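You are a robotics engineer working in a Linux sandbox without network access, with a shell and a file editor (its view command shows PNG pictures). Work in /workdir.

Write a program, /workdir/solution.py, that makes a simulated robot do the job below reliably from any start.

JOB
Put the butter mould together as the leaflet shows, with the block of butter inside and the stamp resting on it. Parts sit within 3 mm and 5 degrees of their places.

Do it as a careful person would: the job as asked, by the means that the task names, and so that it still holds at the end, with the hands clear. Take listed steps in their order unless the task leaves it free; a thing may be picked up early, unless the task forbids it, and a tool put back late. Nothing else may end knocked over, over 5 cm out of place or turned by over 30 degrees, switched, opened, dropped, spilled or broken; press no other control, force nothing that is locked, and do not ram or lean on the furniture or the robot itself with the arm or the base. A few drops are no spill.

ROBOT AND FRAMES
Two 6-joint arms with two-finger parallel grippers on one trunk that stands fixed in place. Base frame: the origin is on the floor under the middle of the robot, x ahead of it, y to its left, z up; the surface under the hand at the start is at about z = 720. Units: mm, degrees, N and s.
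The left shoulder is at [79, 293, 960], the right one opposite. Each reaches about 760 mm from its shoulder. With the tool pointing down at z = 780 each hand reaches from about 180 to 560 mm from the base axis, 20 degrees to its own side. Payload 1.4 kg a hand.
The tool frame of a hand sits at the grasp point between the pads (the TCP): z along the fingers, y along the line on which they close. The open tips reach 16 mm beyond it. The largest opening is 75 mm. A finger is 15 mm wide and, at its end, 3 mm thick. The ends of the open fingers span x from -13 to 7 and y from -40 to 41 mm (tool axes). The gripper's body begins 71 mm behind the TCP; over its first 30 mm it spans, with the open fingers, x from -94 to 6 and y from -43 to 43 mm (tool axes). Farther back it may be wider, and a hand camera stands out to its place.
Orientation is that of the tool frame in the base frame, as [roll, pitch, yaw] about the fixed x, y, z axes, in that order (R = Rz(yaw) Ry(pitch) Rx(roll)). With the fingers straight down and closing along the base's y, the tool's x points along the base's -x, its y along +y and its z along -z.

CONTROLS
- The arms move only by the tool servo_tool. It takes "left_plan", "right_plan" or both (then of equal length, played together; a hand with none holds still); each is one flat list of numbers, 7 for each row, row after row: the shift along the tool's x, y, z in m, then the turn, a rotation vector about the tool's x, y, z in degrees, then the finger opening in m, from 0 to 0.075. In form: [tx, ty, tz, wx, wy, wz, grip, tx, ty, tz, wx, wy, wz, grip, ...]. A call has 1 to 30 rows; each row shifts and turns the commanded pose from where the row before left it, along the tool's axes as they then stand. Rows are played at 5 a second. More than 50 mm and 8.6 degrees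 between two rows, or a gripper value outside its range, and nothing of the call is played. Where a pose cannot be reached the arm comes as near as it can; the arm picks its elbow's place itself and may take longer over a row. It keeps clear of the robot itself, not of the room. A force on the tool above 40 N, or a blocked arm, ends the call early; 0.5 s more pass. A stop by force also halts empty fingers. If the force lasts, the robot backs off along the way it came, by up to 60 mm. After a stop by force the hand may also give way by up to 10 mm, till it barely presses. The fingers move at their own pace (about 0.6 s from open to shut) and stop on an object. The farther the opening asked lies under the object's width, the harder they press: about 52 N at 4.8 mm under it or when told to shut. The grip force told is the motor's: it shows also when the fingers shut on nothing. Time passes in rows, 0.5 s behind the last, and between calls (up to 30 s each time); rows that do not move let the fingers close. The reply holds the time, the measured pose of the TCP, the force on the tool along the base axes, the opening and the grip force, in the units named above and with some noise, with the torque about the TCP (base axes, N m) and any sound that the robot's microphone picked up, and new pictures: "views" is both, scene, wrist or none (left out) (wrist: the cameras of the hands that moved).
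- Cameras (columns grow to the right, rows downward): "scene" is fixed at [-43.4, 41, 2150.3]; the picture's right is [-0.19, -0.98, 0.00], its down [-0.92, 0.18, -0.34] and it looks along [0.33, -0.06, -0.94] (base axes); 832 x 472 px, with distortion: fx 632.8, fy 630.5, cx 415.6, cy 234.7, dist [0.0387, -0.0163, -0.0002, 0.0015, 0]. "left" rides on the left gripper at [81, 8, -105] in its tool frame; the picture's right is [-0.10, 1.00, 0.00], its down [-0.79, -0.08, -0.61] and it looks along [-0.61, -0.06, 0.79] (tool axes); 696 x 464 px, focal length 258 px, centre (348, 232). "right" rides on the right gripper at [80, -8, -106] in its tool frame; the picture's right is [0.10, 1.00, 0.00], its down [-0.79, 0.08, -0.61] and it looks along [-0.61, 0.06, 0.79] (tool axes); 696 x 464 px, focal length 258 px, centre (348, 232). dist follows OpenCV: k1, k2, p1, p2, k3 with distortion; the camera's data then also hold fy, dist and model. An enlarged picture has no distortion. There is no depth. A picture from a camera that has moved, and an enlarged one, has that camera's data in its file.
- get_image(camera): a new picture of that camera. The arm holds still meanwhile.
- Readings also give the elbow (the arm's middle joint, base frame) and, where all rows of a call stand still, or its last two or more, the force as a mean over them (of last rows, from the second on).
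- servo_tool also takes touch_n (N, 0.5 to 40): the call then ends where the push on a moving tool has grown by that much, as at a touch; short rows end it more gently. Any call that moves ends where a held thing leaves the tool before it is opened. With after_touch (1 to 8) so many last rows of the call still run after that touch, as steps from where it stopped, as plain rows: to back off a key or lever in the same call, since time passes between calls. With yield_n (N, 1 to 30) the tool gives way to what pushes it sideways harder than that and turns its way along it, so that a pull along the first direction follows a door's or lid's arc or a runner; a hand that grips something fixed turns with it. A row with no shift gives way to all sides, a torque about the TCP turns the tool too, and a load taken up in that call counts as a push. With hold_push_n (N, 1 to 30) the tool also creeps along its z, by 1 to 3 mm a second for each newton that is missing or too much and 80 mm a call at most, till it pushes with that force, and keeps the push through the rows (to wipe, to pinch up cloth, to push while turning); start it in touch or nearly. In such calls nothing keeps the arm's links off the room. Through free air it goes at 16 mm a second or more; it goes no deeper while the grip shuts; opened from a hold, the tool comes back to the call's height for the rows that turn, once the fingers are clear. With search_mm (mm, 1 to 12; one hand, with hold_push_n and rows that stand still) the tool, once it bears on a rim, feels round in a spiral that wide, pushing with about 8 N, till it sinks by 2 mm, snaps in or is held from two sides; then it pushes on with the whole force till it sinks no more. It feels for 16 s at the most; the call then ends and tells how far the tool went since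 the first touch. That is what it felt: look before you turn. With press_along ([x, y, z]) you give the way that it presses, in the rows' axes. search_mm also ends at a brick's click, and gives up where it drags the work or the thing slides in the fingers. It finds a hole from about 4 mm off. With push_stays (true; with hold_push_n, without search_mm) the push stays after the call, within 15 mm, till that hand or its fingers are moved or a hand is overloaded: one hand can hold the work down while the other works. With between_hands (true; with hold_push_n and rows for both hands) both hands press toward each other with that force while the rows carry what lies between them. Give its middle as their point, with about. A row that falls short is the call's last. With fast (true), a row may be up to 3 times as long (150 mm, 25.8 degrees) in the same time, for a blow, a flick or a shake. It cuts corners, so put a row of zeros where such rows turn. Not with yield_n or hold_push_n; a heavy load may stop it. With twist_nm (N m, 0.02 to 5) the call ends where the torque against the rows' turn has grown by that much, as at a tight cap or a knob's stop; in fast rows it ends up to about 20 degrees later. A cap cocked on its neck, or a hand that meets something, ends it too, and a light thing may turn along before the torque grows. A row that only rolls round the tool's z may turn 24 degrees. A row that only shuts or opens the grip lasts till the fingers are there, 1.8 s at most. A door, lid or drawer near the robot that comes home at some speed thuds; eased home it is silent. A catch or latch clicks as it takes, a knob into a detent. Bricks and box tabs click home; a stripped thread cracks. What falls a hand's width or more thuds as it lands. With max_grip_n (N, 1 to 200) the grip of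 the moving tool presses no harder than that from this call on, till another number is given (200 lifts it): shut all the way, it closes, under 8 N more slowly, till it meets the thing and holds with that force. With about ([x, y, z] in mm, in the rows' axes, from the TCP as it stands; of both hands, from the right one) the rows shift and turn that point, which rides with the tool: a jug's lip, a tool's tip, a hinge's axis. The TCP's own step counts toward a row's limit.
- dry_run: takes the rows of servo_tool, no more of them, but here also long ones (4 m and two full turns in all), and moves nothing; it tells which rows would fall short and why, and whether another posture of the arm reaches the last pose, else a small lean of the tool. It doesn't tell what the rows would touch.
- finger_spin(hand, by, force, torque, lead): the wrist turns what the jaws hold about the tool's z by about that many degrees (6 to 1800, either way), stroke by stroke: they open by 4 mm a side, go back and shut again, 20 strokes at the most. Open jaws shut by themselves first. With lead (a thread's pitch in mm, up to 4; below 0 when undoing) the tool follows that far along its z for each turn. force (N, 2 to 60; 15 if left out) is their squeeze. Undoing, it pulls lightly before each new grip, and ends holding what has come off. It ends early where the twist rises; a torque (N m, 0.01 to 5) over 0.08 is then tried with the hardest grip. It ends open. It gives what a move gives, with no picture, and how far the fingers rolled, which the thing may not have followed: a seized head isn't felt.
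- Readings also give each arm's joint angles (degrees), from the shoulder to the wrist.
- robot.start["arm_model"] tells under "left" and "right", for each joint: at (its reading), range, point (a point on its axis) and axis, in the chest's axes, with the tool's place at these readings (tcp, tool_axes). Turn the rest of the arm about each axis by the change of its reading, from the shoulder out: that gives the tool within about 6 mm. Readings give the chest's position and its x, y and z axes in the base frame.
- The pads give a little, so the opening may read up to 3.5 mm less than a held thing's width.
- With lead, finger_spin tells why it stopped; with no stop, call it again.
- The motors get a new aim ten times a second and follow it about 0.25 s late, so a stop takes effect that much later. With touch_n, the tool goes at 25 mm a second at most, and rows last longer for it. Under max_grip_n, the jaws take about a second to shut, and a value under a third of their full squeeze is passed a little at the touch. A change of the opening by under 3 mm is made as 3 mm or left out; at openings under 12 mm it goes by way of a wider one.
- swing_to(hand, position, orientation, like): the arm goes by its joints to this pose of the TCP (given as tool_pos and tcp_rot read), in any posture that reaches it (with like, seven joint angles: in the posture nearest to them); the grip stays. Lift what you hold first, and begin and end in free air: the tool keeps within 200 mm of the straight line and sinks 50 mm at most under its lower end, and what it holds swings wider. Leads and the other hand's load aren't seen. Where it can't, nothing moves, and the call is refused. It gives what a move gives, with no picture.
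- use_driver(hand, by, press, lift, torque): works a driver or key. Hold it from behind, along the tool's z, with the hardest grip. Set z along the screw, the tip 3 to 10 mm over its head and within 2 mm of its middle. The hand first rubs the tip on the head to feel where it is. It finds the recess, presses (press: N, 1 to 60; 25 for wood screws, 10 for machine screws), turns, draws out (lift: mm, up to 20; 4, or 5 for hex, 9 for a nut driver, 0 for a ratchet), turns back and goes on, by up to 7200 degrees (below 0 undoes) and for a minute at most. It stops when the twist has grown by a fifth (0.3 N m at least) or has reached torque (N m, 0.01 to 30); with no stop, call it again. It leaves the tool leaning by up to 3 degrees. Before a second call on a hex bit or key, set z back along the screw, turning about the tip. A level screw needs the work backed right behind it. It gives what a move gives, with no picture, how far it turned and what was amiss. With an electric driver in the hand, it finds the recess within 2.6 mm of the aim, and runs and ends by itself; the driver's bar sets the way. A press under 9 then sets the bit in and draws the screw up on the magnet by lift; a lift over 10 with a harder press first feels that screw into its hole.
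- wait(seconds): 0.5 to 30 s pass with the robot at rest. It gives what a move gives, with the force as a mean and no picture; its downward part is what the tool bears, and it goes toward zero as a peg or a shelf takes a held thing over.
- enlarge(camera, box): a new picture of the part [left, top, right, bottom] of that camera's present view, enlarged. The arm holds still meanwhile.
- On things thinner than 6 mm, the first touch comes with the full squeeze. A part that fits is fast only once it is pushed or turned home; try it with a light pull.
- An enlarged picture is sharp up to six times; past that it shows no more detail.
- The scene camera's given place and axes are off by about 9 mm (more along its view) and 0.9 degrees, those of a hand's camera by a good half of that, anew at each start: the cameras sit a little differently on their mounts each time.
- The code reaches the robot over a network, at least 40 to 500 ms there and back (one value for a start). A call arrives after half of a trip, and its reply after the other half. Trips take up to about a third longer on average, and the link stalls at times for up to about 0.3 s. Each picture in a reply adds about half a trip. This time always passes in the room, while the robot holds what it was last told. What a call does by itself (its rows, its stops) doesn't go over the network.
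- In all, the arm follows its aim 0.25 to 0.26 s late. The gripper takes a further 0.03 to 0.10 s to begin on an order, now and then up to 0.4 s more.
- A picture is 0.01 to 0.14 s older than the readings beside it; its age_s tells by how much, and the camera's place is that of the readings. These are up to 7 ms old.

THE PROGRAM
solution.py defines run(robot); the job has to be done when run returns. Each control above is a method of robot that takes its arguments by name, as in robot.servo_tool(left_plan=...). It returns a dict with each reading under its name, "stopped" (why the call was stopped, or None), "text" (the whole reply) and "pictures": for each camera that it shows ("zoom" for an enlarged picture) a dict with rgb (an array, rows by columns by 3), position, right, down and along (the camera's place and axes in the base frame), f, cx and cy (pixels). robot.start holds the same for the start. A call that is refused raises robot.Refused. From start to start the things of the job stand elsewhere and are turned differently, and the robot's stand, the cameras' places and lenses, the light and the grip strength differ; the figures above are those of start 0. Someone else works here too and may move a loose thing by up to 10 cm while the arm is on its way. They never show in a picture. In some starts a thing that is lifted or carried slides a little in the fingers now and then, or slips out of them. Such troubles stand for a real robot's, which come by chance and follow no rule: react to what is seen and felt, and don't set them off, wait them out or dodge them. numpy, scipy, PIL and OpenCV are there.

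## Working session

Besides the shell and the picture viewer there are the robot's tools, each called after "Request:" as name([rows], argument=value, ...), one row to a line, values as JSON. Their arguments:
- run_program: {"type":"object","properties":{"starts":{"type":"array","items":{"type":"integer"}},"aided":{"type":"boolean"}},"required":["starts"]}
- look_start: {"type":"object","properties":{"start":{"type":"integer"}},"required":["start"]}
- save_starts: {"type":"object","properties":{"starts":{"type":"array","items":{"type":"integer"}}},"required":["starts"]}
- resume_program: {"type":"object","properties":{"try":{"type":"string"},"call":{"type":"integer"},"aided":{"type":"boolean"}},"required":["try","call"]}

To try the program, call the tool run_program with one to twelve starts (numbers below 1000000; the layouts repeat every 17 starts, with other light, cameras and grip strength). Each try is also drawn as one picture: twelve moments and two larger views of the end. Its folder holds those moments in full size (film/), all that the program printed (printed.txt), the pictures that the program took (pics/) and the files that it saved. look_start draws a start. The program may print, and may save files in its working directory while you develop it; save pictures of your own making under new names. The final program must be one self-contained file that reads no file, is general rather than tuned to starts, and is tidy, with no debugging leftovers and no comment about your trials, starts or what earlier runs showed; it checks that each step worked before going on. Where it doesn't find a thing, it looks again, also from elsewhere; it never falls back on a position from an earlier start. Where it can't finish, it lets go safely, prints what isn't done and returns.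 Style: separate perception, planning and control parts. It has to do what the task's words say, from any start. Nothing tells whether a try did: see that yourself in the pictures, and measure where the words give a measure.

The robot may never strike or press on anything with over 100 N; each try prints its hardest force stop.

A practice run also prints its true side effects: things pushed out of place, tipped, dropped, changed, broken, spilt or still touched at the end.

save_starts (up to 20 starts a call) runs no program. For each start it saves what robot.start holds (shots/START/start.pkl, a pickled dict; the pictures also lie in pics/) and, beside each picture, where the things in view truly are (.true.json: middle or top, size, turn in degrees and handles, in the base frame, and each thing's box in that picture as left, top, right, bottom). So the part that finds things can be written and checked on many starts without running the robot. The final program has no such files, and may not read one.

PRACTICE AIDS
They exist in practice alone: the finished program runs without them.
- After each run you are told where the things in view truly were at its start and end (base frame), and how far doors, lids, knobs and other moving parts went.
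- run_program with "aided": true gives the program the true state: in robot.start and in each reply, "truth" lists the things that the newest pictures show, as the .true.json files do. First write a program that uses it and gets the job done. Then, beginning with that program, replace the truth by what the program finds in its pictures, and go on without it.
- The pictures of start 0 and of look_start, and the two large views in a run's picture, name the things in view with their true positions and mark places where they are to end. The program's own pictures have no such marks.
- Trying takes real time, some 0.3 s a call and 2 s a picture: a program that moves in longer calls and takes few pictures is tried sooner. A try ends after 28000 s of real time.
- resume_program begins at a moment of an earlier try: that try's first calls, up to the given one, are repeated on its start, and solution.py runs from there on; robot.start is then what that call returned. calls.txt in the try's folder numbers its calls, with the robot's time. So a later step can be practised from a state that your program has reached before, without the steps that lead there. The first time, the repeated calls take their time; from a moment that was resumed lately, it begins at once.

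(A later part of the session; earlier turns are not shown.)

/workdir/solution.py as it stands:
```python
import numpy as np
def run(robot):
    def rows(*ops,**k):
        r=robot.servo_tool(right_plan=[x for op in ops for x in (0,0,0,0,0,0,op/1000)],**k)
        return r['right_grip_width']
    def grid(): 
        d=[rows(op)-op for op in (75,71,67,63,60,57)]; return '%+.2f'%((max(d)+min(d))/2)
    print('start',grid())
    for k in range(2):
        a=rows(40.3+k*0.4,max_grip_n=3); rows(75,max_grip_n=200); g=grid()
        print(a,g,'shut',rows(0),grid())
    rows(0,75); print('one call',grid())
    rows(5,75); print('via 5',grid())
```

```bash
cd /workdir; cat src/40_world.py
```

```text
class JointLink(Link):
    """An arm. Its value is how far the true joint angles lie from the readings."""

    def __init__(self, linkage, reading):
        super().__init__(np.zeros(6))
        self.linkage, self.reading = linkage, reading

    def matrix(self):
        return self.linkage.forward(self.reading + self.value)

    def basis(self):
        return self.linkage.jacobian(self.reading + self.value)

    def moved(self, value, change):
        return value + change


class Hand(Body):
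    """What is believed about one arm and its fingers."""

    def __init__(self, side, link):
        super().__init__(side, None, link)
        self.linkage, self.width = link.linkage, FULL_OPENING

    @property
    def joints(self):
        return self.link.reading + self.link.value

    def solids(self, with_camera=True):
        *links, _, tool = self.linkage.frames(self.joints)
        gripper = finger_boxes(self.width) + HAND_BODY + (HAND_CAMERA if with_camera else [])
        return [(frame, link[None]) for frame, link in zip(links, ARM_LINKS)] + [(tool, np.array(gripper))]


# How freely a thing can shift (mm) and turn (degrees) where it is.
LYING = np.array([1, 1, 0.05, 0.02, 0.02, 0.6])
LEANING = np.array([1, 1, 1, 1.5, 1.5, 1])
TUMBLED = np.array([1, 1, 1, 2, 2, 2])
RACKED = np.array([1.5, 0.6, 0.15, 0.8, 0.15, 0.4])


class Thing(Body):
    """A thing of the job. Its parent is the hand, rack or base that bears it; None for the table."""

    def __init__(self, kind, link):
        super().__init__(kind.name, kind.shape, link)
        self.kind, self.freedom, self.seat, self.groove_votes = kind, LYING, None, 0.0
        self.lost, self.handled = True, False

    @property
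    def root(self):
        return self.parent if isinstance(self.parent, Thing) else self

    @property
    def solid(self):
        return self.pose, self.shape.solid

    @property
    def corners(self):
        return apply(self.pose, self.shape.corners)

    @property
    def pivot(self):
        """The axes, in its own frame, to which its freedom refers."""
        if isinstance(self.parent, Hand):
            return inverse(self.link.value) @ shift(*PAD)
        return np.eye(4) if self.parent else pose(self.link.value[:3, :3].T)


def lying_pose(kind, place):
    """The pose on the table into which a thing sinks from a pose just over it."""
    rest = max(kind.rests, key=lambda rest: (place @ inverse(rest))[2, 2])
    level = place @ inverse(rest)
    return shift(level[0, 3], level[1, 3], TABLE) @ turn("z", heading(level)) @ rest


def is_seated(place, seat):
    return (offset(place, seat) < (3, 4)).all()


def grounded(shape, place):
    """A pose over the origin with the same rotation, and the shape's lowest corner at height 0."""
    rotation = pose(place[:3, :3])
    return shift(z=-apply(rotation, shape.corners)[:, 2].min()) @ rotation


def camera_pose(picture):
    left, _, right = np.linalg.svd(np.array([picture["right"], picture["down"], picture["along"]], float).T)
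    return pose(left @ right, picture["position"])


class World:
    """Where the things, the hands and the cameras are believed to be."""

    JOINT_ERROR = np.array([0.8, 1.2, 1.5, 2.2, 2.2, 2.2])
    GOOD_FIT, SURE_FIT, CLEAR_FIT, PLAIN_FIT = 0.5, 0.68, 0.75, 0.82
    FINEST_PIXEL = 0.28

    def __init__(self, robot, arms):
        self.robot, self.belief, self.rng = robot, Belief(), np.random.default_rng(0)
        pictures = robot.start["pictures"]
        chains = {"scene": [self.belief.add(Link(camera_pose(pictures["scene"])), (8, 8, 16, 1, 1, 1))]}
        self.hands, self.things, self.ground = {}, [], np.zeros((0, 3))
        for side, arm in arms.items():
            link = self.belief.add(JointLink(arm.linkage, arm.joints), self.JOINT_ERROR)
            mount = Link(inverse(link.matrix()) @ camera_pose(pictures[side]))
            self.hands[side], chains[side] = Hand(side, link), [link, self.belief.add(mount, (4, 4, 7, 0.4, 0.4, 0.4))]
        self.cameras = {name: View(name, pictures[name], chain) for name, chain in chains.items()}
        for kind in (BASE, LONG_RACK, SHORT_RACK, HOOP, LEAFLET, BUTTER, STAMP, SLAB):
            thing = self._add(kind)
            if kind in RACKS:
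                board, spacing = RACKS[kind]
                for sign in (1, -1):
                    self.put(self._add(board), thing, shift(0, sign * spacing, RACK_FLOOR), RACKED, 1.5)
        self.base = self.all(BASE)[0]

    # What is where

    def _add(self, kind):
        self.things.append(Thing(kind, self.belief.add(Link(np.eye(4)), np.zeros(6))))
        return self.things[-1]

    def all(self, kind):
        return [thing for thing in self.things if thing.kind is kind]

    def known(self):
        return [thing for thing in self.things if not thing.root.lost]

    def lost(self):
        return [thing for thing in self.things if thing.lost]

    def borne_by(self, body):
        return [thing for thing in self.things if thing.parent is body]

    def held(self):
        return next((thing for thing in self.things if isinstance(thing.parent, Hand)), None)

    def known_near(self, thing):
        """The other things that can show in a close picture of one."""
        return [one for one in self.known() if one is not thing and np.linalg.norm((one.pose - thing.pose)[:3, 3]) < 180]

    def touching(self, thing):
        balls = placed_balls(thing.pose, thing.shape.balls)
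        return [one for one in self.known() if one is not thing and clearance(balls, [one.solid]) < 6]

    def family(self, thing):
        """A thing with what it stands in, and whatever else stands in that."""
        return [thing.root] + self.borne_by(thing.root)

    def loose_parts(self):
        """The parts that are not in their seats, in the order of the steps."""
        return [part for kind in STEPS for part in self.all(kind) if part.seat is None]

    def open_seats(self, kind):
        taken = [part.seat for part in self.all(kind)]
        return [index for index, seat in enumerate(kind.fit.seats) if not any(a is b for a in seat for b in taken)]

    def solids(self, without=()):
        return [thing.solid for thing in self.known() if thing not in without]

    def occluders(self, camera, without=()):
        return self.solids(without) + [solid for side, hand in self.hands.items() for solid in hand.solids(side != camera)]

    def put(self, thing, parent, place, freedom, doubt=1.0):
        """Notes that a thing now lies at about `place` in its parent's frame."""
        thing.parent, thing.freedom, thing.lost, thing.seat = parent, np.asarray(freedom), False, None
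        thing.shape, thing.handled = thing.kind.shape, thing.handled or bool(thing.kind.fit) and isinstance(parent, Hand)
        if thing.kind.soft and isinstance(parent, Hand):
            thing.shape = thing.shape.squeezed(np.abs(place[1, :3]).argmax(), parent.width)
        self.belief.reset(thing.link, place)
        self.loosen(thing, doubt)

    def put_in_seat(self, part, seat):
        self.put(part, self.base, seat, part.kind.fit.slack)
        part.seat = seat

    def _note_if_seated(self, thing):
        """Allows for a part that has fallen, or was left, in a seat."""
        for index in self.open_seats(thing.kind) if thing.handled and not self.base.lost else ():
            for seat in thing.kind.fit.seats[index]:
                if is_seated(inverse(self.base.pose) @ thing.pose, seat):
                    self.put_in_seat(thing, seat)

    def turn_over(self, thing, axis, degrees):
        """Turns a thing's model about its middle; all that is known of its place is kept."""
        self.belief.attach(thing.link, thing.shape.turned(axis, degrees))
        self.loosen(thing, 1)

    def lose(self, thing):
        thing.parent, thing.lost, thing.seat = None, True, None
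        for member in self.family(thing):
            member.groove_votes = 0.0

    def loosen(self, thing, factor):
        self.belief.loosen(thing.link, factor * thing.freedom, thing.pivot)

    def jostle(self, thing, factor):
        """Allows for a thing having been pushed about, along with what is seated in it."""
        self.loosen(thing.root, factor)
        for member in self.borne_by(thing.root):
            if member.seat is None:
                self.loosen(member, 0.5)
            else:
                self.put_in_seat(member, member.seat)

    def follow_arm(self, arm, strained):
        """Takes an arm's new readings; the joints' errors change with its posture and its load."""
        hand = self.hands[arm.side]
        travel = np.abs(arm.joints - hand.link.reading)
        if travel.max() > 0.15:
            share = 0.1 + 0.1 * strained + 0.004 * (travel + travel.max())
            self.belief.loosen(hand.link, self.JOINT_ERROR * np.minimum(share, 0.6))
        hand.link.reading, hand.width = arm.joints, arm.width

    def note_ground(self):
        """Remembers where things have stood: between those places the table is known to be."""
        corners = np.vstack([self.ground] + [thing.corners for thing in self.known() if thing.parent is None])
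        self.ground = corners[corners[:, 2] < TABLE + 15]

    # Pictures

    def whole_view(self, camera):
        return View(camera, self.robot.get_image(camera=camera)["pictures"][camera], self.cameras[camera].chain)

    def close_view(self, camera, points, margin):
        """A new view, enlarged on some points with `margin` mm round them; None if they are out of sight."""
        whole = self.cameras[camera]
        seen = apply(inverse(whole.pose), points)
        pixels, pixel_size = whole.pixels(seen), max(np.median(seen[:, 2]), 50) / whole.focal[0]
        pad = 4 + margin / pixel_size
        low, high = np.maximum(pixels.min(axis=0) - pad, 0), np.minimum(pixels.max(axis=0) + pad, whole.size)
        if (high - low).min() < 8 or seen[:, 2].max() < 50:
            return None
        size = np.maximum(high - low, whole.size * np.clip(self.FINEST_PIXEL / pixel_size, 1 / 6, 1))
        low = np.clip((low + high - size) / 2, 0, whole.size - size)
        reply = self.robot.enlarge(camera=camera, box=[int(edge) for edge in np.r_[low, low + size]])
        return View(camera, reply["pictures"]["zoom"], whole.chain)

    def calibrate(self, view):
        """Finds how a hand's camera sits on its mount, from the fingers that it sees."""
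        hand, prior = self.hands[view.camera], self.belief.save()
        fingers = Body("fingers", FingerOutline(hand.width), hand.link)
        (share, _), = fit_edges(self.belief, view, [fingers], list, self.rng)
        if share < self.SURE_FIT:
            self.belief.restore(prior)
        self.belief.loosen(view.chain[1], (0.3, 0.3, 0.4, 0.1, 0.1, 0.1))
        return share >= self.SURE_FIT

    def _fit_once(self, view, things):
        supports, prior = {}, self.belief.save()
        while things:
            results = fit_edges(self.belief, view, things, lambda: self.occluders(view.camera), self.rng)
            supports.update({thing: share if count >= 15 else None for thing, (share, count) in zip(things, results)})
            good = [thing for thing in things if supports[thing] is None or supports[thing] >= self.GOOD_FIT]
            if len(good) == len(things):
                break
            self.belief.restore(prior)
            things = good
        return supports

    def fit(self, view, things):
        """Fits things to a view. Gives each one's support, or None where too little of it is in sight.

        Things that fit badly get a second chance with more freedom.
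        """
        self.belief.loosen(view.chain[-1], (0.05, 0.05, 0.05, 0.02, 0.02, 0.02))
        prior = self.belief.save()
        supports = self._fit_once(view, things)
        doubtful = [thing for thing in things if supports[thing] is not None and supports[thing] < self.SURE_FIT]
        if doubtful:
            first = self.belief.save()
            self.belief.restore(prior)
            for thing in doubtful:
                self.loosen(thing, 5)
            if view.camera in self.hands:
                self.belief.loosen(view.chain[0], 0.3 * self.JOINT_ERROR)
            second = self._fit_once(view, things)
            gains = {thing: (second[thing] or 0) - support for thing, support in supports.items() if support is not None}
            if sum(gains.values()) > 0.15 and any((second[thing] or 0) > self.SURE_FIT for thing in doubtful):
                return second
            self.belief.restore(first)
        return supports

    def _view_of(self, camera, things, focus=None):
        """A close view of some things, or of some points among them, as wide as the doubt about their places needs."""
        doubt = max(self.belief.spread(thing.chain, self.cameras[camera].chain)[:3].max() for thing in things)
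        focus = np.vstack([thing.corners for thing in things]) if focus is None else focus
        return self.close_view(camera, focus, 8 + 2 * doubt)

    def look(self, camera, things, focus=None):
        """Takes a close picture of some things and brings the belief up to date with it."""
        view = self._view_of(camera, things, focus)
        if view is None:
            return dict.fromkeys(things)
        supports = self.fit(view, things)
        for thing in things:
            if thing.kind is SIDE_BOARD and thing is not self.held() and (supports[thing] or 0) > self.GOOD_FIT:
                self._check_grooves(view, thing)
        return supports

    def _check_grooves(self, view, board):
        """Turns a side board's model round if the pictures, taken together, show the grooves on its other face."""
        board.groove_votes += groove_evidence(view, board.pose, self.occluders(view.camera, [board]))
        if board.groove_votes < -2:
            board.groove_votes *= -1
            self.turn_over(board, "z", 180)
            board.seat = None

    # Searching

    def colour_views(self, cameras):
        return [ColourMaps(self.whole_view(camera), self.occluders(camera)) for camera in cameras]

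    def _template(self, thing, rest):
        return Template([(thing.kind, rest)] + [(one.kind, one.link.value) for one in self.borne_by(thing)], self.rng)

    def _standing_places(self, thing, pictures):
        rest = thing.kind.rests[0]
        template, ranked = self._template(thing, rest), []
        for colours in pictures:
            colours.discount(self.occluders(colours.view.camera))
            ranked += [(score, (colours, place @ rest)) for score, place in template.likely_places(colours, self.rng)]
        return [candidate for score, candidate in sorted(ranked, key=lambda pair: -pair[0]) if score > 0.5]

    def _tumbled_places(self, part, pictures):
        layers = [([TABLE_SOLID], TABLE_TOP)] + [([one.solid], one.kind.material) for one in self.known() if one is not part]
        silhouettes = [Silhouette(colours, layers + [(self.occluders(colours.view.camera, self.things), WHITE)])
                       for colours in pictures]
        return tumbled_places(part.kind, silhouettes, self.rng)

    def _candidates(self, thing, pictures):
        """What the colours suggest for a lost thing: the picture, a pose, and the thing's freedom there."""
        if not thing.handled:
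            for source, place in distinct(self._standing_places(thing, pictures), thing.shape)[:6]:
                yield source, place, LEANING if thing.kind in (BUTTER, LEAFLET) else LYING
        if thing.kind.fit and len(pictures) > 1:
            for source, place in distinct(self._tumbled_places(thing, pictures), thing.shape)[:8]:
                yield source, place, TUMBLED

    def _rating(self, thing, colours, supports):
        """How well the edges and the colours of a picture bear out a thing on the table; None if it is out of sight."""
        family, rest = self.family(thing), grounded(thing.shape, thing.pose)
        shares = [supports[member] for member in family if supports[member] is not None]
        match = self._template(thing, rest).match(colours, thing.pose @ inverse(rest), [member.solid for member in family],
                                                  self.occluders(colours.view.camera, family))
        return math.sqrt(np.mean(shares) * match) if shares and match is not None else None

    def _try_place(self, thing, source, place, freedom, pictures):
        """Fits a thing to all pictures, beginning at a place that one of them suggests; rates the outcome."""
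        family, ratings = self.family(thing), []
        self.put(thing, None, place, freedom, 5)
        self.belief.loosen(thing.link, (80, 80, 0, 0, 0, 4), thing.pivot)
        self.belief.sighted(thing.chain, source.view.chain, 5 + np.ptp(thing.shape.corners) / 60)
        for colours in sorted(pictures, key=lambda picture: picture is not source):
            prior = self.belief.save()
            rating = self._rating(thing, colours, self._fit_once(colours.view, family))
            ratings += [] if rating is None else [rating]
            if not ratings or ratings[0] < self.GOOD_FIT:
                return 0.0
            if colours is not source and (rating or 0) < self.SURE_FIT:
                self.belief.restore(prior)
        room = clearance(placed_balls(thing.pose, thing.shape.balls), self.solids(family))
        return (sum(ratings) + 0.5 * self.SURE_FIT) / (len(ratings) + 0.5) if room > -6 else 0.0

    def _confirm(self, thing, cameras):
        """Rates a find on close pictures; these also tell it from the poses that look the same from afar."""
        family, found, trials = self.family(thing), self.belief.save(), []
        views = list(filter(None, (self._view_of(camera, family) for camera in cameras)))
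        for twin in (None, *thing.kind.twins):
            if twin:
                self.belief.restore(found)
                self.turn_over(thing, *twin)
            supports = [share for share in (self.fit(view, family)[thing] for view in views) if share is not None]
            upright = abs(thing.pose[2, 2]) * (0.03 if thing.handled else 0.4)
            trials.append((np.mean(sorted(supports)[-2:] or 0), upright, self.belief.save()))
        support, _, state = max(trials, key=lambda trial: trial[0] + trial[1])
        self.belief.restore(state)
        if thing.kind.reversible and thing.pose[:3, 2] @ (-0.5, 0, 1) < 0:
            self.turn_over(thing, "y", 180)
        return support

    def find(self, thing, pictures, least=SURE_FIT):
        """Looks for a lost thing in pictures of one moment."""
        prior, trials = self.belief.save(), []
        for source, place, freedom in self._candidates(thing, pictures):
            rating = self._try_place(thing, source, place, freedom, pictures)
            trials.append((rating, source, freedom, self.belief.save()))
            self.belief.restore(prior)
            if rating > self.PLAIN_FIT:
                break
        least, least_close = (self.GOOD_FIT, self.CLEAR_FIT) if thing.handled else (least, self.GOOD_FIT)
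        for rating, source, thing.freedom, state in sorted(trials, key=lambda trial: -trial[0])[:2]:
            self.belief.restore(state)
            cameras = [colours.view.camera for colours in pictures if thing.kind.fit or colours is source]
            if rating > least and self._confirm(thing, cameras) > least_close:
                self._note_if_seated(thing)
                return True
        self.belief.restore(prior)
        self.lose(thing)
        return False

    def _line_up(self, colours):
        """Fits a picture to the known things and rates them. If they don't fit, what was learnt of the arm is dropped."""
        view, known = colours.view, self.known()
        for last_try in (view.camera not in self.hands, True):
            prior, supports = self.belief.save(), self.fit(view, known)
            ratings = {thing: self._rating(thing, colours, supports) for thing in known if thing.parent is None}
            ratings = {thing: rating for thing, rating in ratings.items() if rating is not None}
            if ratings and np.percentile(list(ratings.values()), 75) > self.CLEAR_FIT:
                return ratings
            self.belief.restore(prior)
            if last_try or not ratings:
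                return {}
            self.belief.reset(view.chain[0], np.zeros(6))
            self.belief.loosen(view.chain[0], self.JOINT_ERROR)

    def survey(self):
        """Checks the known things and finds what it can. The scene camera's plain finds line the other cameras up."""
        pictures = self.colour_views(self.cameras)
        for thing in self.lost():
            if thing.kind in (BASE, HOOP, *RACKS):
                self.find(thing, pictures[:1], self.CLEAR_FIT)
        ratings = [self._line_up(colours) for colours in pictures]
        for thing in self.known():
            if max((each[thing] for each in ratings if thing in each), default=1) < self.GOOD_FIT:
                self.lose(thing)
        for thing in self.lost():
            self.find(thing, pictures)
        return pictures
```

```bash
cd /workdir; cat src/60_routes.py src/24_hand.py src/25_room.py src/22_linkage.py src/10_geometry.py src/20_shape.py; cat dev/harness.py
```

```text
# ----------------------------------------------------------------------------
# Planning
# ----------------------------------------------------------------------------

# An idle arm waits at its post, from where its camera watches the work. From the lookouts it searches.
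POST = np.array([-33.5, 6, 97.5, 78, 65, -31.5])
LOOKOUTS = np.array([(10, 15, 92, 70, 90, 0), (45, 15, 92, 70, 90, 0), (25, 40, 55, 60, 90, 0), (-15, 15, 92, 70, 90, 0.0)])


def other(side):
    return "left" if side == "right" else "right"


class Router:
    """Finds ways for an arm through the room. It works in true joint angles and moves nothing."""

    def __init__(self, world):
        self.world = world

    def within_reach(self, side, tools, spare=2.0):
        """The joint angles for some tool poses, or the nearest that the arm can take."""
        linkage = self.world.hands[side].linkage
        return np.clip(linkage.inverse(tools, spare), linkage.LOW, linkage.HIGH)

    def _balls(self, side, tools):
        """Balls that fill a hand and its load."""
        hand = self.world.hands[side]
        loads = [placed_balls(tools @ load.link.value, load.shape.balls) for load in self.world.borne_by(hand)]
        return np.concatenate([hand_balls(tools, hand.width)] + loads, axis=-2)

    def gaps(self, side, joints):
        """The room round an arm and its load in some postures."""
        hand = self.world.hands[side]
        *links, _, tools = hand.linkage.frames(joints)
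        balls = self._balls(side, tools)
        whole = np.concatenate([balls] + [placed_balls(*pair) for pair in zip(links, LINK_BALLS)], axis=-2)
        return np.min([clearance(balls, [TRUNK_SOLID]), clearance(whole, self.world.hands[other(side)].solids(), 85) - 25,
                       clearance(whole, [TABLE_SOLID] + self.world.solids(self.world.borne_by(hand)))], axis=0)

    def _is_clear(self, side, path):
        """Whether a path keeps its distance; it may begin and end close to things."""
        joints = np.vstack([np.linspace(a, b, 2 + int(np.abs(b - a).max() / 2)) for a, b in zip(path, path[1:])])
        gaps, points = self.gaps(side, joints), self.world.hands[side].linkage.forward(joints)[:, :3, 3]
        needed = [gaps[end] - 2 + 0.25 * np.linalg.norm(points - points[end], axis=1) for end in (0, -1)]
        return bool((gaps >= np.minimum(np.minimum(*needed), 25)).all())

    def route(self, side, goal):
        """Joint targets that lead to `goal` over everything on the table, or None."""
        hand, rng = self.world.hands[side], self.world.rng
        if self.gaps(side, goal) < 2:
            return None
        ends = hand.linkage.forward([hand.joints, goal])
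        balls = self._balls(side, ends)
        lowest = (balls[..., 2] - balls[..., 3]).min(axis=1) - TABLE
        detours = [list(self.within_reach(side, shift(z=np.maximum(height - lowest, 0)) @ ends, 8.0))
                   for height in (90, 115, 145, 190, 250)]
        for _ in range(40):
            first, last = detours[rng.integers(1, 5)]
            middle = (first + last) / 2 + rng.normal(size=6) * (10, 15, 20, 20, 20, 10)
            detours.append([first, np.clip(middle, hand.linkage.LOW + 3, hand.linkage.HIGH - 3), last])
        return next((vias + [goal] for vias in detours if self._is_clear(side, [hand.joints] + vias + [goal])), None)
TABLE = 720.0
FULL_OPENING = 75.0
DOWN = pose(np.diag([-1.0, 1.0, -1.0]))
PAD = np.array([-3.0, 0.0, 6.0])

# A finger in the tool's frame, from its tip back: z, the x of its back edge, and its thickness.
FINGER = np.array([(16, -4.8, 2.5), (11, -9.4, 3.5), (6, -14.0, 4.4), (0, -18.9, 5.5), (-8, -23.9, 6.8),
                   (-14, -27.7, 8.7), (-20, -31.6, 11.3), (-30, -41, 15.5), (-40, -56, 19.7), (-50, -72, 26),
                   (-60, -95, 32)])
FINGER_FRONT = 6.0
HAND_BODY = [box((-95, 7), 96, (-90, -60)), box((-74, -14), 60, (-200, -90))]
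HAND_CAMERA = [box((-14, 78), 24, (-122, -106)), box((74, 102), 42, (-128, -100))]
ARM_LINKS = [box(84, 76, (-40, 300)), box(84, 76, (-40, 288)), box((-100, 36), 68, (-30, 106))]


def finger_boxes(opening):
    return [box((back, FINGER_FRONT + 1), (sign * opening / 2, sign * (opening / 2 + thickness + 0.5)), (low, high + 0.5))
            for sign in (1, -1) for (high, _, _), (low, back, thickness) in zip(FINGER, FINGER[1:])]


FINGER_BALLS = np.array([(x, sign * thickness / 2, min(z, 16 - thickness / 2), thickness / 2)
                         for sign in (1, -1) for z, back, thickness in FINGER
                         for x in np.linspace(back + thickness / 2, FINGER_FRONT - thickness / 2, 4)])
HAND_BALLS = np.vstack([FINGER_BALLS, fill_with_balls(HAND_BODY + HAND_CAMERA) + (0, 0, 0, 3)])
HAND_BALL_SIDES = np.r_[np.sign(FINGER_BALLS[:, 1]), np.zeros(len(HAND_BALLS) - len(FINGER_BALLS))]
LINK_BALLS = [fill_with_balls([link]) + (0, 0, 0, 6) for link in ARM_LINKS]


class FingerOutline:
    """The outline of the two fingers as their own camera sees it; it serves as a Shape."""

    radius = 0.0

    def __init__(self, opening):
        back = [(x, 0, z) for z, x, _ in FINGER[:7]]
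        front = [(FINGER_FRONT, 0, FINGER[0, 0])] + [(FINGER_FRONT, thickness, z) for z, _, thickness in FINGER[:9]]
        pieces = np.array([pair for line in (back, front) for pair in zip(line, line[1:])]) + (0, opening / 2, 0)
        pieces = np.vstack([pieces, pieces * (1, -1, 1)])
        self.edge = np.repeat(np.arange(len(pieces)), 3)
        self.along = (pieces[:, 1] - pieces[:, 0])[self.edge]
        self.points = pieces[self.edge, 0] + self.along * np.tile((0.2, 0.5, 0.8), len(pieces))[:, None]
        self.face_a = self.face_b = np.zeros_like(self.points)

    def edges_from(self, eye):
        return np.arange(len(self.points)), self.points, np.ones(len(self.points), bool)

TABLE_SOLID = (np.eye(4), np.array([box(4000, 4000, (0, TABLE))]))
TRUNK_SOLID = (np.eye(4), np.array([box((-250, 130), 330, (0, 1500)), box((-20, 120), (240, 360), (0, 1010)),
                                    box((-20, 120), (-360, -240), (0, 1010))]))


def placed_balls(frames, balls):
    centres = apply(frames, balls[..., :3])
    return np.concatenate([centres, np.broadcast_to(balls[..., 3:], centres.shape[:-1] + (1,))], axis=-1)


def hand_balls(tools, openings):
    apart = np.multiply.outer(np.multiply.outer(openings, HAND_BALL_SIDES / 2), (0, 1, 0, 0))
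    return placed_balls(tools, HAND_BALLS + apart)


def clearance(balls, solids, enough=60.0):
    """For each set of balls, the gap to the nearest solid. A solid is a pose and its boxes."""
    flat = balls.reshape(-1, 4)
    gaps = np.full(len(flat), enough)
    for frame, boxes in solids:
        local = apply(inverse(frame), flat[:, :3])
        beyond = np.maximum(boxes[:, 0].min(axis=0) - local, local - boxes[:, 1].max(axis=0)).max(axis=1)
        near = np.flatnonzero(beyond - flat[:, 3] < gaps)
        gaps[near] = np.minimum(gaps[near], box_distance(boxes, local[near]) - flat[near, 3])
    return gaps.reshape(balls.shape[:-1]).min(axis=-1, initial=enough)
class Linkage:
    """The kinematics of one arm. Joint angles run from the shoulder out; all methods take arrays."""

    UPPER_ARM, FOREARM, WRIST, SHOULDER_OFFSET, STRAIGHT_ELBOW = 264.0, 252.25, 74.0, 20.0, 13.76
    TOOL = shift(44.0, 0.0, 166.27)
    LOW = np.array([-148, -88, 22, -88, 2, -118.0])
    HIGH = np.array([173, 118, 175, 88, 178, 118.0])
    STIFFNESS = np.array([80, 80, 80, 10, 10, 10.0])     # N m a radian

    def __init__(self, side):
        self.sign = 1 if side == "right" else -1
        self.root = np.array([60, -300 * self.sign, 960.0])

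    def frames(self, joints):
        """Frames at the shoulder, the elbow, the forearm's end, the wrist and the tool; z runs along each link."""
        q = np.moveaxis(np.asarray(joints, float), -1, 0)
        shoulder = shift(*self.root) @ turn("z", self.sign * q[0]) @ shift(self.SHOULDER_OFFSET) @ turn("y", q[1])
        elbow = shoulder @ shift(z=self.UPPER_ARM) @ turn("y", q[2] - self.STRAIGHT_ELBOW)
        knuckle = elbow @ shift(z=self.FOREARM) @ turn("y", q[3] + self.STRAIGHT_ELBOW)
        wrist = knuckle @ shift(z=self.WRIST) @ turn("x", self.sign * (q[4] - 90))
        return shoulder, elbow, knuckle, wrist, wrist @ turn("z", self.sign * q[5]) @ self.TOOL

    def forward(self, joints):
        return self.frames(joints)[-1]

    def inverse(self, tool, spare=0.0):
        """The joint angles for a tool pose; beyond reach, those of the arm `spare` mm short of straight."""
        wrist = tool @ inverse(self.TOOL)
        x, y, z = np.moveaxis(wrist[..., :3, 3] - self.root, -1, 0)
        azimuth = np.degrees(np.arctan2(y, x))
        local = turn("z", -azimuth) @ wrist
        pitch = np.arctan2(local[..., 0, 2], local[..., 2, 2]) % (2 * math.pi)
        sideways = -np.degrees(np.arcsin(np.clip(local[..., 1, 2], -1, 1)))
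        roll = np.degrees(np.arctan2(local[..., 1, 0], local[..., 1, 1]))
        out, up = np.hypot(x, y) - self.SHOULDER_OFFSET - self.WRIST * np.sin(pitch), z - self.WRIST * np.cos(pitch)
        a, b = self.UPPER_ARM, self.FOREARM
        span = np.minimum(np.hypot(out, up), a + b - spare)
        bend = np.arccos(np.clip((span ** 2 - a * a - b * b) / (2 * a * b), -1, 1))
        lean = np.degrees(np.arctan2(out, up) - np.arctan2(b * np.sin(bend), a + b * np.cos(bend)))
        elbow = np.degrees(bend) + self.STRAIGHT_ELBOW
        return np.stack([self.sign * azimuth, lean, elbow, np.degrees(pitch) - lean - elbow,
                         90 + self.sign * sideways, self.sign * roll], axis=-1)

    def margin(self, joints):
        """How many degrees the tightest joint is from the end of its range."""
        return np.minimum(joints - self.LOW, self.HIGH - joints).min(axis=-1)

    def jacobian(self, joints):
        """The tool's twist, in its own frame, for one degree of each joint."""
        steps = inverse(self.forward(joints)) @ self.forward(joints + 1e-3 * np.eye(6))
        return np.vstack([steps[:, :3, 3].T, np.degrees(steps[:, (2, 0, 1), (1, 2, 0)]).T]) / 1e-3


    def give(self, joints, point, force):
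        """How far the joints must be sent on for a point of the tool to push with a force (robot's frame)."""
        levers = self.forward(joints)[:3, :3] @ (adjoint(shift(*-point)) @ self.jacobian(joints))[:3]
        return np.degrees(np.degrees(1e-3 * levers).T @ force / self.STIFFNESS)
# ----------------------------------------------------------------------------
# Geometry
# ----------------------------------------------------------------------------

def pose(rotation=np.eye(3), position=(0, 0, 0)):
    """A 4 x 4 rigid transform, or an array of them."""
    matrix = np.zeros(np.broadcast_shapes(np.shape(rotation)[:-2], np.shape(position)[:-1]) + (4, 4))
    matrix[..., :3, :3], matrix[..., :3, 3], matrix[..., 3, 3] = rotation, position, 1
    return matrix


def shift(x=0.0, y=0.0, z=0.0):
    return pose(position=np.stack(np.broadcast_arrays(x, y, z), axis=-1))


def turn(axis, degrees):
    """A turn about the x, y or z axis."""
    i, j = {"x": (1, 2), "y": (2, 0), "z": (0, 1)}[axis]
    cos, sin = np.cos(np.radians(degrees)), np.sin(np.radians(degrees))
    matrix = np.broadcast_to(np.eye(4), np.shape(degrees) + (4, 4)).copy()
    matrix[..., i, i], matrix[..., i, j], matrix[..., j, i], matrix[..., j, j] = cos, -sin, sin, cos
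    return matrix


def inverse(matrix):
    back = np.swapaxes(matrix[..., :3, :3], -1, -2)
    return pose(back, -(back @ matrix[..., :3, 3:])[..., 0])


def apply(matrix, points):
    origin = matrix[..., :3, 3] if matrix.ndim == 2 else matrix[..., None, :3, 3]
    return np.asarray(points, float) @ np.swapaxes(matrix[..., :3, :3], -1, -2) + origin


def from_twist(twist):
    """The transform of a shift (mm) and a rotation vector (degrees)."""
    return pose(cv2.Rodrigues(np.radians(np.asarray(twist[3:], float)))[0], twist[:3])


def to_twist(matrix):
    return np.r_[matrix[:3, 3], Rotation.from_matrix(matrix[:3, :3]).as_rotvec(degrees=True)]


def adjoint(matrix):
    """Carries small twists from the frame `matrix` to the frame it is given in."""
    x, y, z = np.radians(matrix[:3, 3])
    result = np.zeros((6, 6))
    result[:3, :3] = result[3:, 3:] = matrix[:3, :3]
    result[:3, 3:] = np.array([[0, -z, y], [z, 0, -x], [-y, x, 0]]) @ matrix[:3, :3]
    return result


def between(start, end, fraction):
    return start @ from_twist(to_twist(inverse(start) @ end) * fraction)


def offset(place, home):
    """How far (mm) and by how many degrees one place lies off another."""
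    twist = to_twist(inverse(home) @ place)
    return np.array([np.linalg.norm(twist[:3]), np.linalg.norm(twist[3:])])


def heading(matrix):
    return math.degrees(math.atan2(matrix[1, 0], matrix[0, 0]))


def tilt(matrix):
    return math.degrees(math.acos(np.clip(matrix[2, 2], -1, 1)))


def box(x, y, z):
    """A box from its three (low, high) ranges; a single number is a centred width."""
    return np.array([(-r / 2, r / 2) if np.isscalar(r) else sorted(r) for r in (x, y, z)], float).T


def box_corners(boxes):
    picks = np.array(list(itertools.product((0, 1), repeat=3)))
    return np.asarray(boxes)[..., picks, [0, 1, 2]]


def box_distance(boxes, points):
    """The distance of each point from the nearest box (negative inside)."""
    beyond = np.maximum(boxes[:, 0] - points[:, None], points[:, None] - boxes[:, 1])
    outside = np.linalg.norm(np.maximum(beyond, 0), axis=2)
    return (outside + np.minimum(beyond.max(axis=2), 0)).min(axis=1)


def fill_with_balls(boxes):
    """Balls (x, y, z, radius) that fill some boxes."""
    balls = []
    for low, high in boxes:
        radius = (high - low).min() / 2
        spans = [np.linspace(a + radius, b - radius, 1 + math.ceil((b - a - 2 * radius) / max(1.5 * radius, 14)))
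                 for a, b in zip(low, high)]
        balls += [centre + (radius,) for centre in itertools.product(*spans)]
    return np.array(balls)


def first_hits(boxes, eye, points):
    """What share of each sight line from `eye` to `points` lies in front of all boxes."""
    step = points - eye
    step[np.abs(step) < 1e-9] = 1e-9
    ends = (boxes - eye)[None] / step[:, None, None]
    enter, leave = ends.min(axis=2).max(axis=2), ends.max(axis=2).min(axis=2)
    return np.where((enter < leave) & (leave > 0), enter, 1.0).min(axis=1, initial=1.0)
# ----------------------------------------------------------------------------
# Models of the robot and of the parts
# ----------------------------------------------------------------------------

class Shape:
    """A solid made of boxes, with points sampled along its edges. Its bulk takes up room but gives no edges."""

    def __init__(self, boxes, bulk=(), radius=0.0, spacing=4.0):
        self.boxes, self.bulk = np.array(boxes), np.array(bulk)
        self.solid = np.array(list(boxes) + list(bulk))
        self.radius, self.spacing = radius, spacing
        self.corners = box_corners(self.solid).reshape(-1, 3)
        self.middle = (self.corners.min(axis=0) + self.corners.max(axis=0)) / 2
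        self.balls = fill_with_balls(self.solid)
        samples = [sample for axis in range(3) for sample in self._edges_along(axis, spacing)]
        self.points, self.along, self.face_a, self.face_b, self.convex, self.edge = (
            np.array(column) for column in zip(*samples))
        self.edge = np.unique(self.edge, axis=0, return_inverse=True)[1].ravel()

    def squeezed(self, axis, width):
        """The same shape, pressed together along one axis."""
        boxes, sides = self.boxes.copy(), self.boxes[..., axis]
        boxes[..., axis] = sides.mean() + (sides - sides.mean()) * min(width / np.ptp(sides), 1)
        return Shape(boxes, self.bulk, self.radius, self.spacing)

    def turned(self, axis, degrees):
        """A turn about its middle."""
        return shift(*self.middle) @ turn(axis, degrees) @ shift(*-self.middle)

    def surface(self, count, rng):
        """Points spread evenly over its outside, and the normals there."""
        sizes = self.solid[:, 1] - self.solid[:, 0]
        areas = (sizes.prod(axis=1, keepdims=True) / sizes).ravel()
        owner, axis = np.divmod(rng.choice(len(areas), 4 * count, p=areas / areas.sum()), 3)
        normals = np.eye(3)[axis] * rng.choice((-1, 1), (len(axis), 1))
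        low, high = self.solid[owner].swapaxes(0, 1)
        points = np.clip(rng.uniform(low, high) + sizes.max() * normals, low, high)
        first_owner = np.argmax([box_distance(one[None], points) < 1e-6 for one in self.solid], axis=0)
        keep = np.flatnonzero((first_owner == owner) & (box_distance(self.solid, points + 0.01 * normals) > 0))[:count]
        return points[keep], normals[keep]

    def _edges_along(self, axis, spacing):
        """Where one, or three, of the four quadrants round a grid line are solid, it is an edge."""
        along, across, upward = np.roll(np.eye(3), -axis, axis=0)
        cuts = [np.unique(self.boxes @ direction) for direction in (along, across, upward)]
        signs = np.array([(1, 1), (1, -1), (-1, 1), (-1, -1)])
        for b, c in itertools.product(cuts[1], cuts[2]):
            origin = b * across + c * upward
            probes = origin + 0.01 * signs @ np.array([across, upward])
            spans = [(low, high, tuple(box_distance(self.boxes, probes + along * (low + high) / 2) < 0))
                     for low, high in zip(cuts[0], cuts[0][1:])]
            for filled, run in itertools.groupby(spans, key=lambda span: span[2]):
                if sum(filled) not in (1, 3):
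                    continue
                run, convex = list(run), sum(filled) == 1
                low, high = run[0][0] + self.radius + 1, run[-1][1] - self.radius - 1
                out = -signs[filled.index(True)] if convex else signs[filled.index(False)]
                count = max(2, round((high - low) / spacing))
                for t in low + (np.arange(count) + 0.5) / count * (high - low):
                    yield origin + t * along, along, out[0] * across, out[1] * upward, convex, (axis, b, c, low)

    def edges_from(self, eye):
        """The edge samples that face `eye`: their indices, their places, and which are outline."""
        rays = eye - self.points
        front_a, front_b = (rays * self.face_a).sum(1) > 0, (rays * self.face_b).sum(1) > 0
        facing = np.where(self.convex, front_a | front_b, front_a & front_b)
        outline, points = front_a != front_b, self.points
        if self.radius:
            bisector = self.face_a + self.face_b
            sideways = np.cross(rays, self.along)
            sideways *= np.sign((sideways * bisector).sum(1, keepdims=True))
            normal = np.where(outline[:, None], sideways, bisector)
            normal /= np.linalg.norm(normal, axis=1, keepdims=True) + 1e-9
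            points = points + self.radius * (normal - bisector)
        index = np.flatnonzero(facing)
        return index, points[index], outline[index]


import pickle,time,os,traceback
np.set_printoptions(precision=1,suppress=True,linewidth=200)
LOG=open('log.txt','w',buffering=1); COUNT=[0]; CALLS=[0]; STATE={'t':0,'truth':{}}
def log(*a): print('[%d %.0fs]'%(CALLS[0],STATE['t']),*a,file=LOG)
NAMES={'base':'butter mould base','side board':'grooved side board','end board':'dark end board','hoop':'mould hoop','butter':'block of cold butter','stamp':'butter stamp','slab':'butter slab','long rack':'long board rack','short rack':'short board rack'}
SHORT={'base':'B','side board':'S','end board':'E','hoop':'H','butter':'Bu','stamp':'St','slab':'Sl','long rack':'LR','short rack':'SR','leaflet':'Lf'}
class Spy:
    def __init__(s,r): s._r=r; s.start=r.start; s.Refused=r.Refused
    def __getattr__(s,n):
        f=getattr(s._r,n)
        def g(**k):
            if CALLS[0]>=globals().get('MAXCALLS',700): raise Enough()
            CALLS[0]+=1; out=f(**k); STATE['t']=out.get('time_s',STATE['t'])
            if out.get('truth'): new={t['name'] for t in out['truth']}; STATE['truth']=list(out['truth'])+[t for t in STATE['truth'] if t['name'] not in new]
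            if out.get('stopped') or any('out of reach' in x for x in out): log('STOP',n,out.get('stopped'),[(x,out[x]) for x in out if 'reach' in x])
            snd=[(x,out[x]) for x in out if 'sound' in x or 'heard' in x or 'micro' in x]
            if snd: log('SOUND',snd)
            return out
        return g
def truth_error(w,th):
    T=[t for t in STATE['truth'] if t['name']==NAMES.get(th.name)]; B=[t for t in STATE['truth'] if t['name']==NAMES['base']]
    if not T: return ''
    mid=lambda x:apply(x.pose,(x.shape.corners.min(0)+x.shape.corners.max(0))/2)
    c=mid(th); t=min(T,key=lambda t:np.linalg.norm(c-t['centre'])); e=c-t['centre']
    if B and th is not w.base and not w.base.lost and np.linalg.norm(c-mid(w.base))<170: return '<%.0f,%.0f,%.0f>'%tuple(e-(mid(w.base)-B[0]['centre']))
    return '(%.0f,%.0f,%.0f)'%tuple(e)
def overlay(world,view,bodies,text):
    im=np.clip(view.image,0,255).astype(np.uint8)[...,::-1].copy(); bodies=[b for b in bodies if not b.root.lost]
    if bodies:
        for u in EdgeSamples(world.belief,view,bodies,world.occluders(view.camera)).pixel: cv2.circle(im,tuple(np.int32(u*16)),12,(255,255,0),-1,cv2.LINE_AA,4)
    cv2.rectangle(im,(0,0),(8*len(text),18),(0,0,0),-1); cv2.putText(im,text,(4,14),0,0.45,(255,255,255),1)
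    cv2.imwrite('ov_%03d.jpg'%COUNT[0],im,[cv2.IMWRITE_JPEG_QUALITY,80])
def wrap(cls,name,before=None,after=None):
    f=getattr(cls,name)
    def g(self,*a,**k):
        if before: before(self,*a,**k)
        try: r=f(self,*a,**k)
        except Mishap as e:
            if not getattr(e,'logged',0): e.logged=1; log('MISHAP',e,'in',name)
            raise
        if after: after(self,r,*a,**k)
        return r
    setattr(cls,name,g)
import io,zlib,base64
def known_objects():
    table={}
    for n,v in list(globals().items()):
        if isinstance(v,type) and v.__module__==World.__module__ or n in('Carry','Holds'): table['c:'+n]=v
        if isinstance(v,Kind):
            table['k:'+v.name]=v; table['s:'+v.name]=v.shape
            if v.fit:
                for i,seat in enumerate(v.fit.seats):
                    for j,p in enumerate(seat): table['p:%s:%d:%d'%(v.name,i,j)]=p
    return table
def dumps(obj,keep=None):
    ids={id(v):k for k,v in known_objects().items()}
    class P(pickle.Pickler):
        def persistent_id(s,o):
            if isinstance(o,Spy): return 'robot'
            if isinstance(o,np.ndarray) and o.ndim==3 and o.size>200000:
                return ('img',cv2.imencode('.png',np.clip(o+.5,0,255).astype(np.uint8))[1].tobytes()) if any(o is k for k in (keep if isinstance(keep,list) else [keep])) else 'none'
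            return ids.get(id(o))
    b=io.BytesIO(); P(b,4).dump(obj); return zlib.compress(b.getvalue(),1)
def loads(data,robot=None):
    table=dict(known_objects(),robot=robot,none=None)
    class U(pickle.Unpickler):
        def persistent_load(s,k): return cv2.imdecode(np.frombuffer(k[1],np.uint8),1).astype(np.float32) if isinstance(k,tuple) else table[k]
    return U(io.BytesIO(zlib.decompress(data))).load()
DUMPS=[0]
def before_fit(self,view,bodies): STATE['before']=self.belief.save()
def after_fit(self,sup,view,bodies):
    if globals().get('DUMPALL') or DUMPS[0]<30 and any(v is not None and v<0.68 and (b.seat is None or v<0.5) for b,v in sup.items()):
        DUMPS[0]+=1; now=self.belief.save(); self.belief.restore(STATE['before'])
        open('fit_%03d.pkl'%(COUNT[0]+1),'wb').write(dumps((self,view,bodies,STATE['truth']),view.image)); self.belief.restore(now)
    COUNT[0]+=1; s=' '.join('%s=%s'%(SHORT[b.name],'-' if v is None else '%.2f'%v) for b,v in sup.items())
    overlay(self,view,bodies,f'{COUNT[0]} {view.camera} {s}')
    log('   look',COUNT[0],view.camera[0],s,' '.join(SHORT[b.name]+truth_error(self,b) for b in (bodies[:1]+bodies[1:][-1:]) if truth_error(self,b)))
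wrap(World,'fit',before=before_fit,after=after_fit)
wrap(World,'find',after=lambda s,r,th,*a:log(' find',th.name,r,th.pose[:3,3] if r else '','%.0f tilt %.0f'%(heading(th.pose),tilt(th.pose)) if r else '',truth_error(s,th) if r else ''))
def after_survey(self,pics):
    for p in pics: COUNT[0]+=1; overlay(self,p.view,self.known(),f'{COUNT[0]} survey {p.view.camera}')
    log(' survey',COUNT[0],'lost',[t.name for t in self.lost()])
wrap(World,'survey',after=after_survey)
wrap(World,'_check_grooves',before=lambda s,v,b:STATE.update(votes=b.groove_votes,ev=groove_evidence(v,b.pose,s.occluders(v.camera,[b]))),after=lambda s,r,v,b:b.seat is None and log('     grooves',v.camera[0],s.things.index(b),'%.1f %+.1f'%(STATE['votes'],STATE['ev'])))
wrap(World,'calibrate',after=lambda s,r,v:log('calibrate',v.camera,r))
def show(c):
    if c is None or c.thing is None: return str(c and 'NO WAY')
    return '%s %s cost %.1f %s %s'%(c.thing.name,c.side,c.cost,'' if c.taken is None else to_twist(c.taken@DOWN),'SEAT %s'%c.seat[:2,3] if c.seat is not None else 'TABLE %s %s'%(c.place[:2,3],offset(c.place,c.thing.pose)))
wrap(Planner,'next_carry',after=lambda s,r:log('=== PLAN',show(r)))
wrap(Planner,'onward',after=lambda s,r,*a,**k:log('=== ONWARD',show(r)))
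wrap(Skills,'take',after=lambda s,r,c:log(' taken, width',s.held_width,'in hand',to_twist(c.held@c.thing.link.value)))
def rel(s,r,side,part,seat): log('  REL',to_twist(inverse(seat)@inverse(s.world.base.pose)@part.pose),'base',s.world.base.pose[:2,3],'%.1f'%heading(s.world.base.pose))
wrap(Skills,'_see_mould',after=rel)
for n in ('_land','_feel_along','let_go','_check_seated','rise','deliver'): wrap(Skills,n,before=lambda s,*a,n=n,**k:log(' >',n))
wrap(Skills,'_push_home',after=lambda s,r,*a:log(' > push_home',r))
wrap(Skills,'_check_seated',after=lambda s,r,p,*a:log(' SEATED',p.name))
wrap(Skills,'travel'); wrap(Job,'_advance',before=lambda s:open('state_%03d.pkl'%CALLS[0],'wb').write(dumps((s,CALLS[0],COUNT[0]))))
MOVES=[]
def before_follow(s,path,speed=30.0,free=True,**k): MOVES.append(dict(side=s.side,path=np.array(path),speed=speed,free=free,q0=s.joints.copy(),aim0=s.aim.copy(),droop=s.drag.state.T.ravel().copy(),dir0=s.direction.copy()))
def after_follow(s,r,*a,**k): MOVES[-1].update(call=CALLS[0],q=s.joints.copy(),aim=s.aim.copy(),dir=s.direction.copy(),done=r,force=s.reply[s.side+'_contact_force'],torque=s.reply[s.side+'_ft_torque'],width=s.width,by=[f.name for f in traceback.extract_stack() if f.name not in('g','_follow','after_follow')][-2:])
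wrap(Arm,'follow',before=before_follow,after=after_follow)
def before_find(self,thing,pictures,*a):
    STATE['trials']=[]
    if thing.handled and len(pictures)>1 and STATE.setdefault('finds',0)<14:
        STATE['finds']+=1; open('find_%03d.pkl'%CALLS[0],'wb').write(dumps((self,thing,[p.view for p in pictures],STATE['truth']),[p.view.image for p in pictures]))
wrap(World,'find',before=before_find,after=lambda s,r,th,*a:th.handled and log('     ratings',' '.join(STATE['trials'])))
wrap(World,'_try_place',after=lambda s,r,th,src,pl,fr,p:STATE['trials'].append('%s%s%.0f'%('T' if fr[3]==2 else '',src.view.camera[0],100*r)))
class Enough(BaseException): pass
_run=run
def run(robot):
    t=time.time()
    try:
        if 'RESUME' in globals():
            job,CALLS[0],COUNT[0]=loads(base64.b64decode(RESUME),Spy(robot)); job.run()
        else: _run(Spy(robot))
    except Enough: print('ENOUGH')
    except Exception: log(traceback.format_exc()); print('CRASH',traceback.format_exc()[-600:])
    pickle.dump(MOVES,open('moves.pkl','wb')); log('END real %.0f s cpu %.0f s'%(time.time()-t,time.process_time()))
```

```bash
cd /workdir; cat dev/t_grip.py; ls runs | tail -30; cat runs/033*/printed.txt | head -80; cat dev/ed.py dev/build.py
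```

```text
class Stop(BaseException): pass
def run(robot):
    job=Job(Spy(robot)); job._step_back(); job._locate(); w,P,S=job.world,job.planner,job.skills
    b=w.all(BUTTER)[0]; takes=P._takes(b)
    side=min(takes,key=lambda s:takes[s].cost.min()); h=takes[side]; i=h.cost.argmin()
    c=Carry(0,b,side,h.taken[i],h.held[i],h.width[i]); arm=S.arms[side]
    def rows(op,f=None,n=1):
        arm.opening=op; arm._play([arm.aim]*n,**({'max_grip_n':f} if f else {}))
        return '%.1f/%.1f'%(arm.width,arm.reply[side+'_grasp_force'])
    g=Skills._grip
    def grip(s,side,opening,force=200.):
        if opening>0: return rows(opening,200)
        home=w.hands[side].pose; o=[]
        def seq(ops):
            arm.read(arm.robot.servo_tool(**{side+'_plan':[x for op in ops for x in (0,0,0,0,0,0,op/1e3)]})); arm.opening=ops[-1]
            return '%.1f/%.1f'%(arm.width,arm.reply[side+'_grasp_force'])
        for k in range(16):
            top=seq((75,68,73,75))[:4]
            if k%2: S._glide(side,[home@shift(y=(4,-4)[k//2%2])@turn('x',(0,6,-6)[k%3])@turn('z',(0,5,0,-5,0)[k%5])],6)
            o.append(top+'>'+seq((48.45,)*3))
        print(*o)
        seq((75,68,73,75)); S._glide(side,[home],6); print(seq((49.45,)*3))
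        S._glide(side,[shift(z=30)@w.hands[side].pose],6); print('lifted',rows(arm.opening))
        S._glide(side,[shift(x=60,z=60)@w.hands[side].pose,w.hands[side].pose],30); print('moved',rows(arm.opening))
        raise Stop()
    Skills._grip=grip
    try: S.take(c)
    except (Stop,Mishap) as e: print(e)
026_start10
026_start11
026_start5
027_start0
027_start11
028_start0
028_start10
028_start11
028_start5
029_start0
029_start10
029_start11
029_start4
029_start5
030_start0
030_start11
030_start17
030_start34
031_start0
031_start11
031_start17
032_start0
032_start11
032_start17
032_start19
032_start21
032_start26
033_start0
033_start11
033_start26
start +0.00
38.9 +0.00 shut 0.0 +0.00
39.2 +0.00 shut 0.0 +0.00
one call +0.00
via 5 -0.00
start +0.00
39.1 +0.00 shut 0.0 +0.00
41.0 +0.00 shut 0.0 +0.00
one call +0.00
via 5 +0.00
start +0.00
40.9 +0.00 shut 0.0 +0.00
39.1 +0.00 shut 0.0 +0.00
one call -0.25
via 5 +0.00
def sub(f,a,b,n=1):
    f=f if '/' in f else __import__('glob').glob('/workdir/src/%s*'%f)[0]
    s=open(f).read(); assert s.count(a)>=1,(f,a); assert n==0 or s.count(a)==1,('many',f,a); open(f,'w').write(s.replace(a,b))
def cut(f,a,b,new):
    """replace from a up to (not including) b"""
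    f=f if '/' in f else __import__('glob').glob('/workdir/src/%s*'%f)[0]
    s=open(f).read(); i=s.index(a); j=s.index(b,i) if b else len(s); open(f,'w').write(s[:i]+new+s[j:])
"""python3 dev/build.py [test.py] -> solution.py"""
import glob,sys
parts=[open(f).read().strip('\n') for f in sorted(glob.glob('/workdir/src/*.py'))]+[open(f).read().strip('\n') for f in sys.argv[1:]]
open('/workdir/solution.py','w').write('\n\n\n'.join(parts)+'\n')
```

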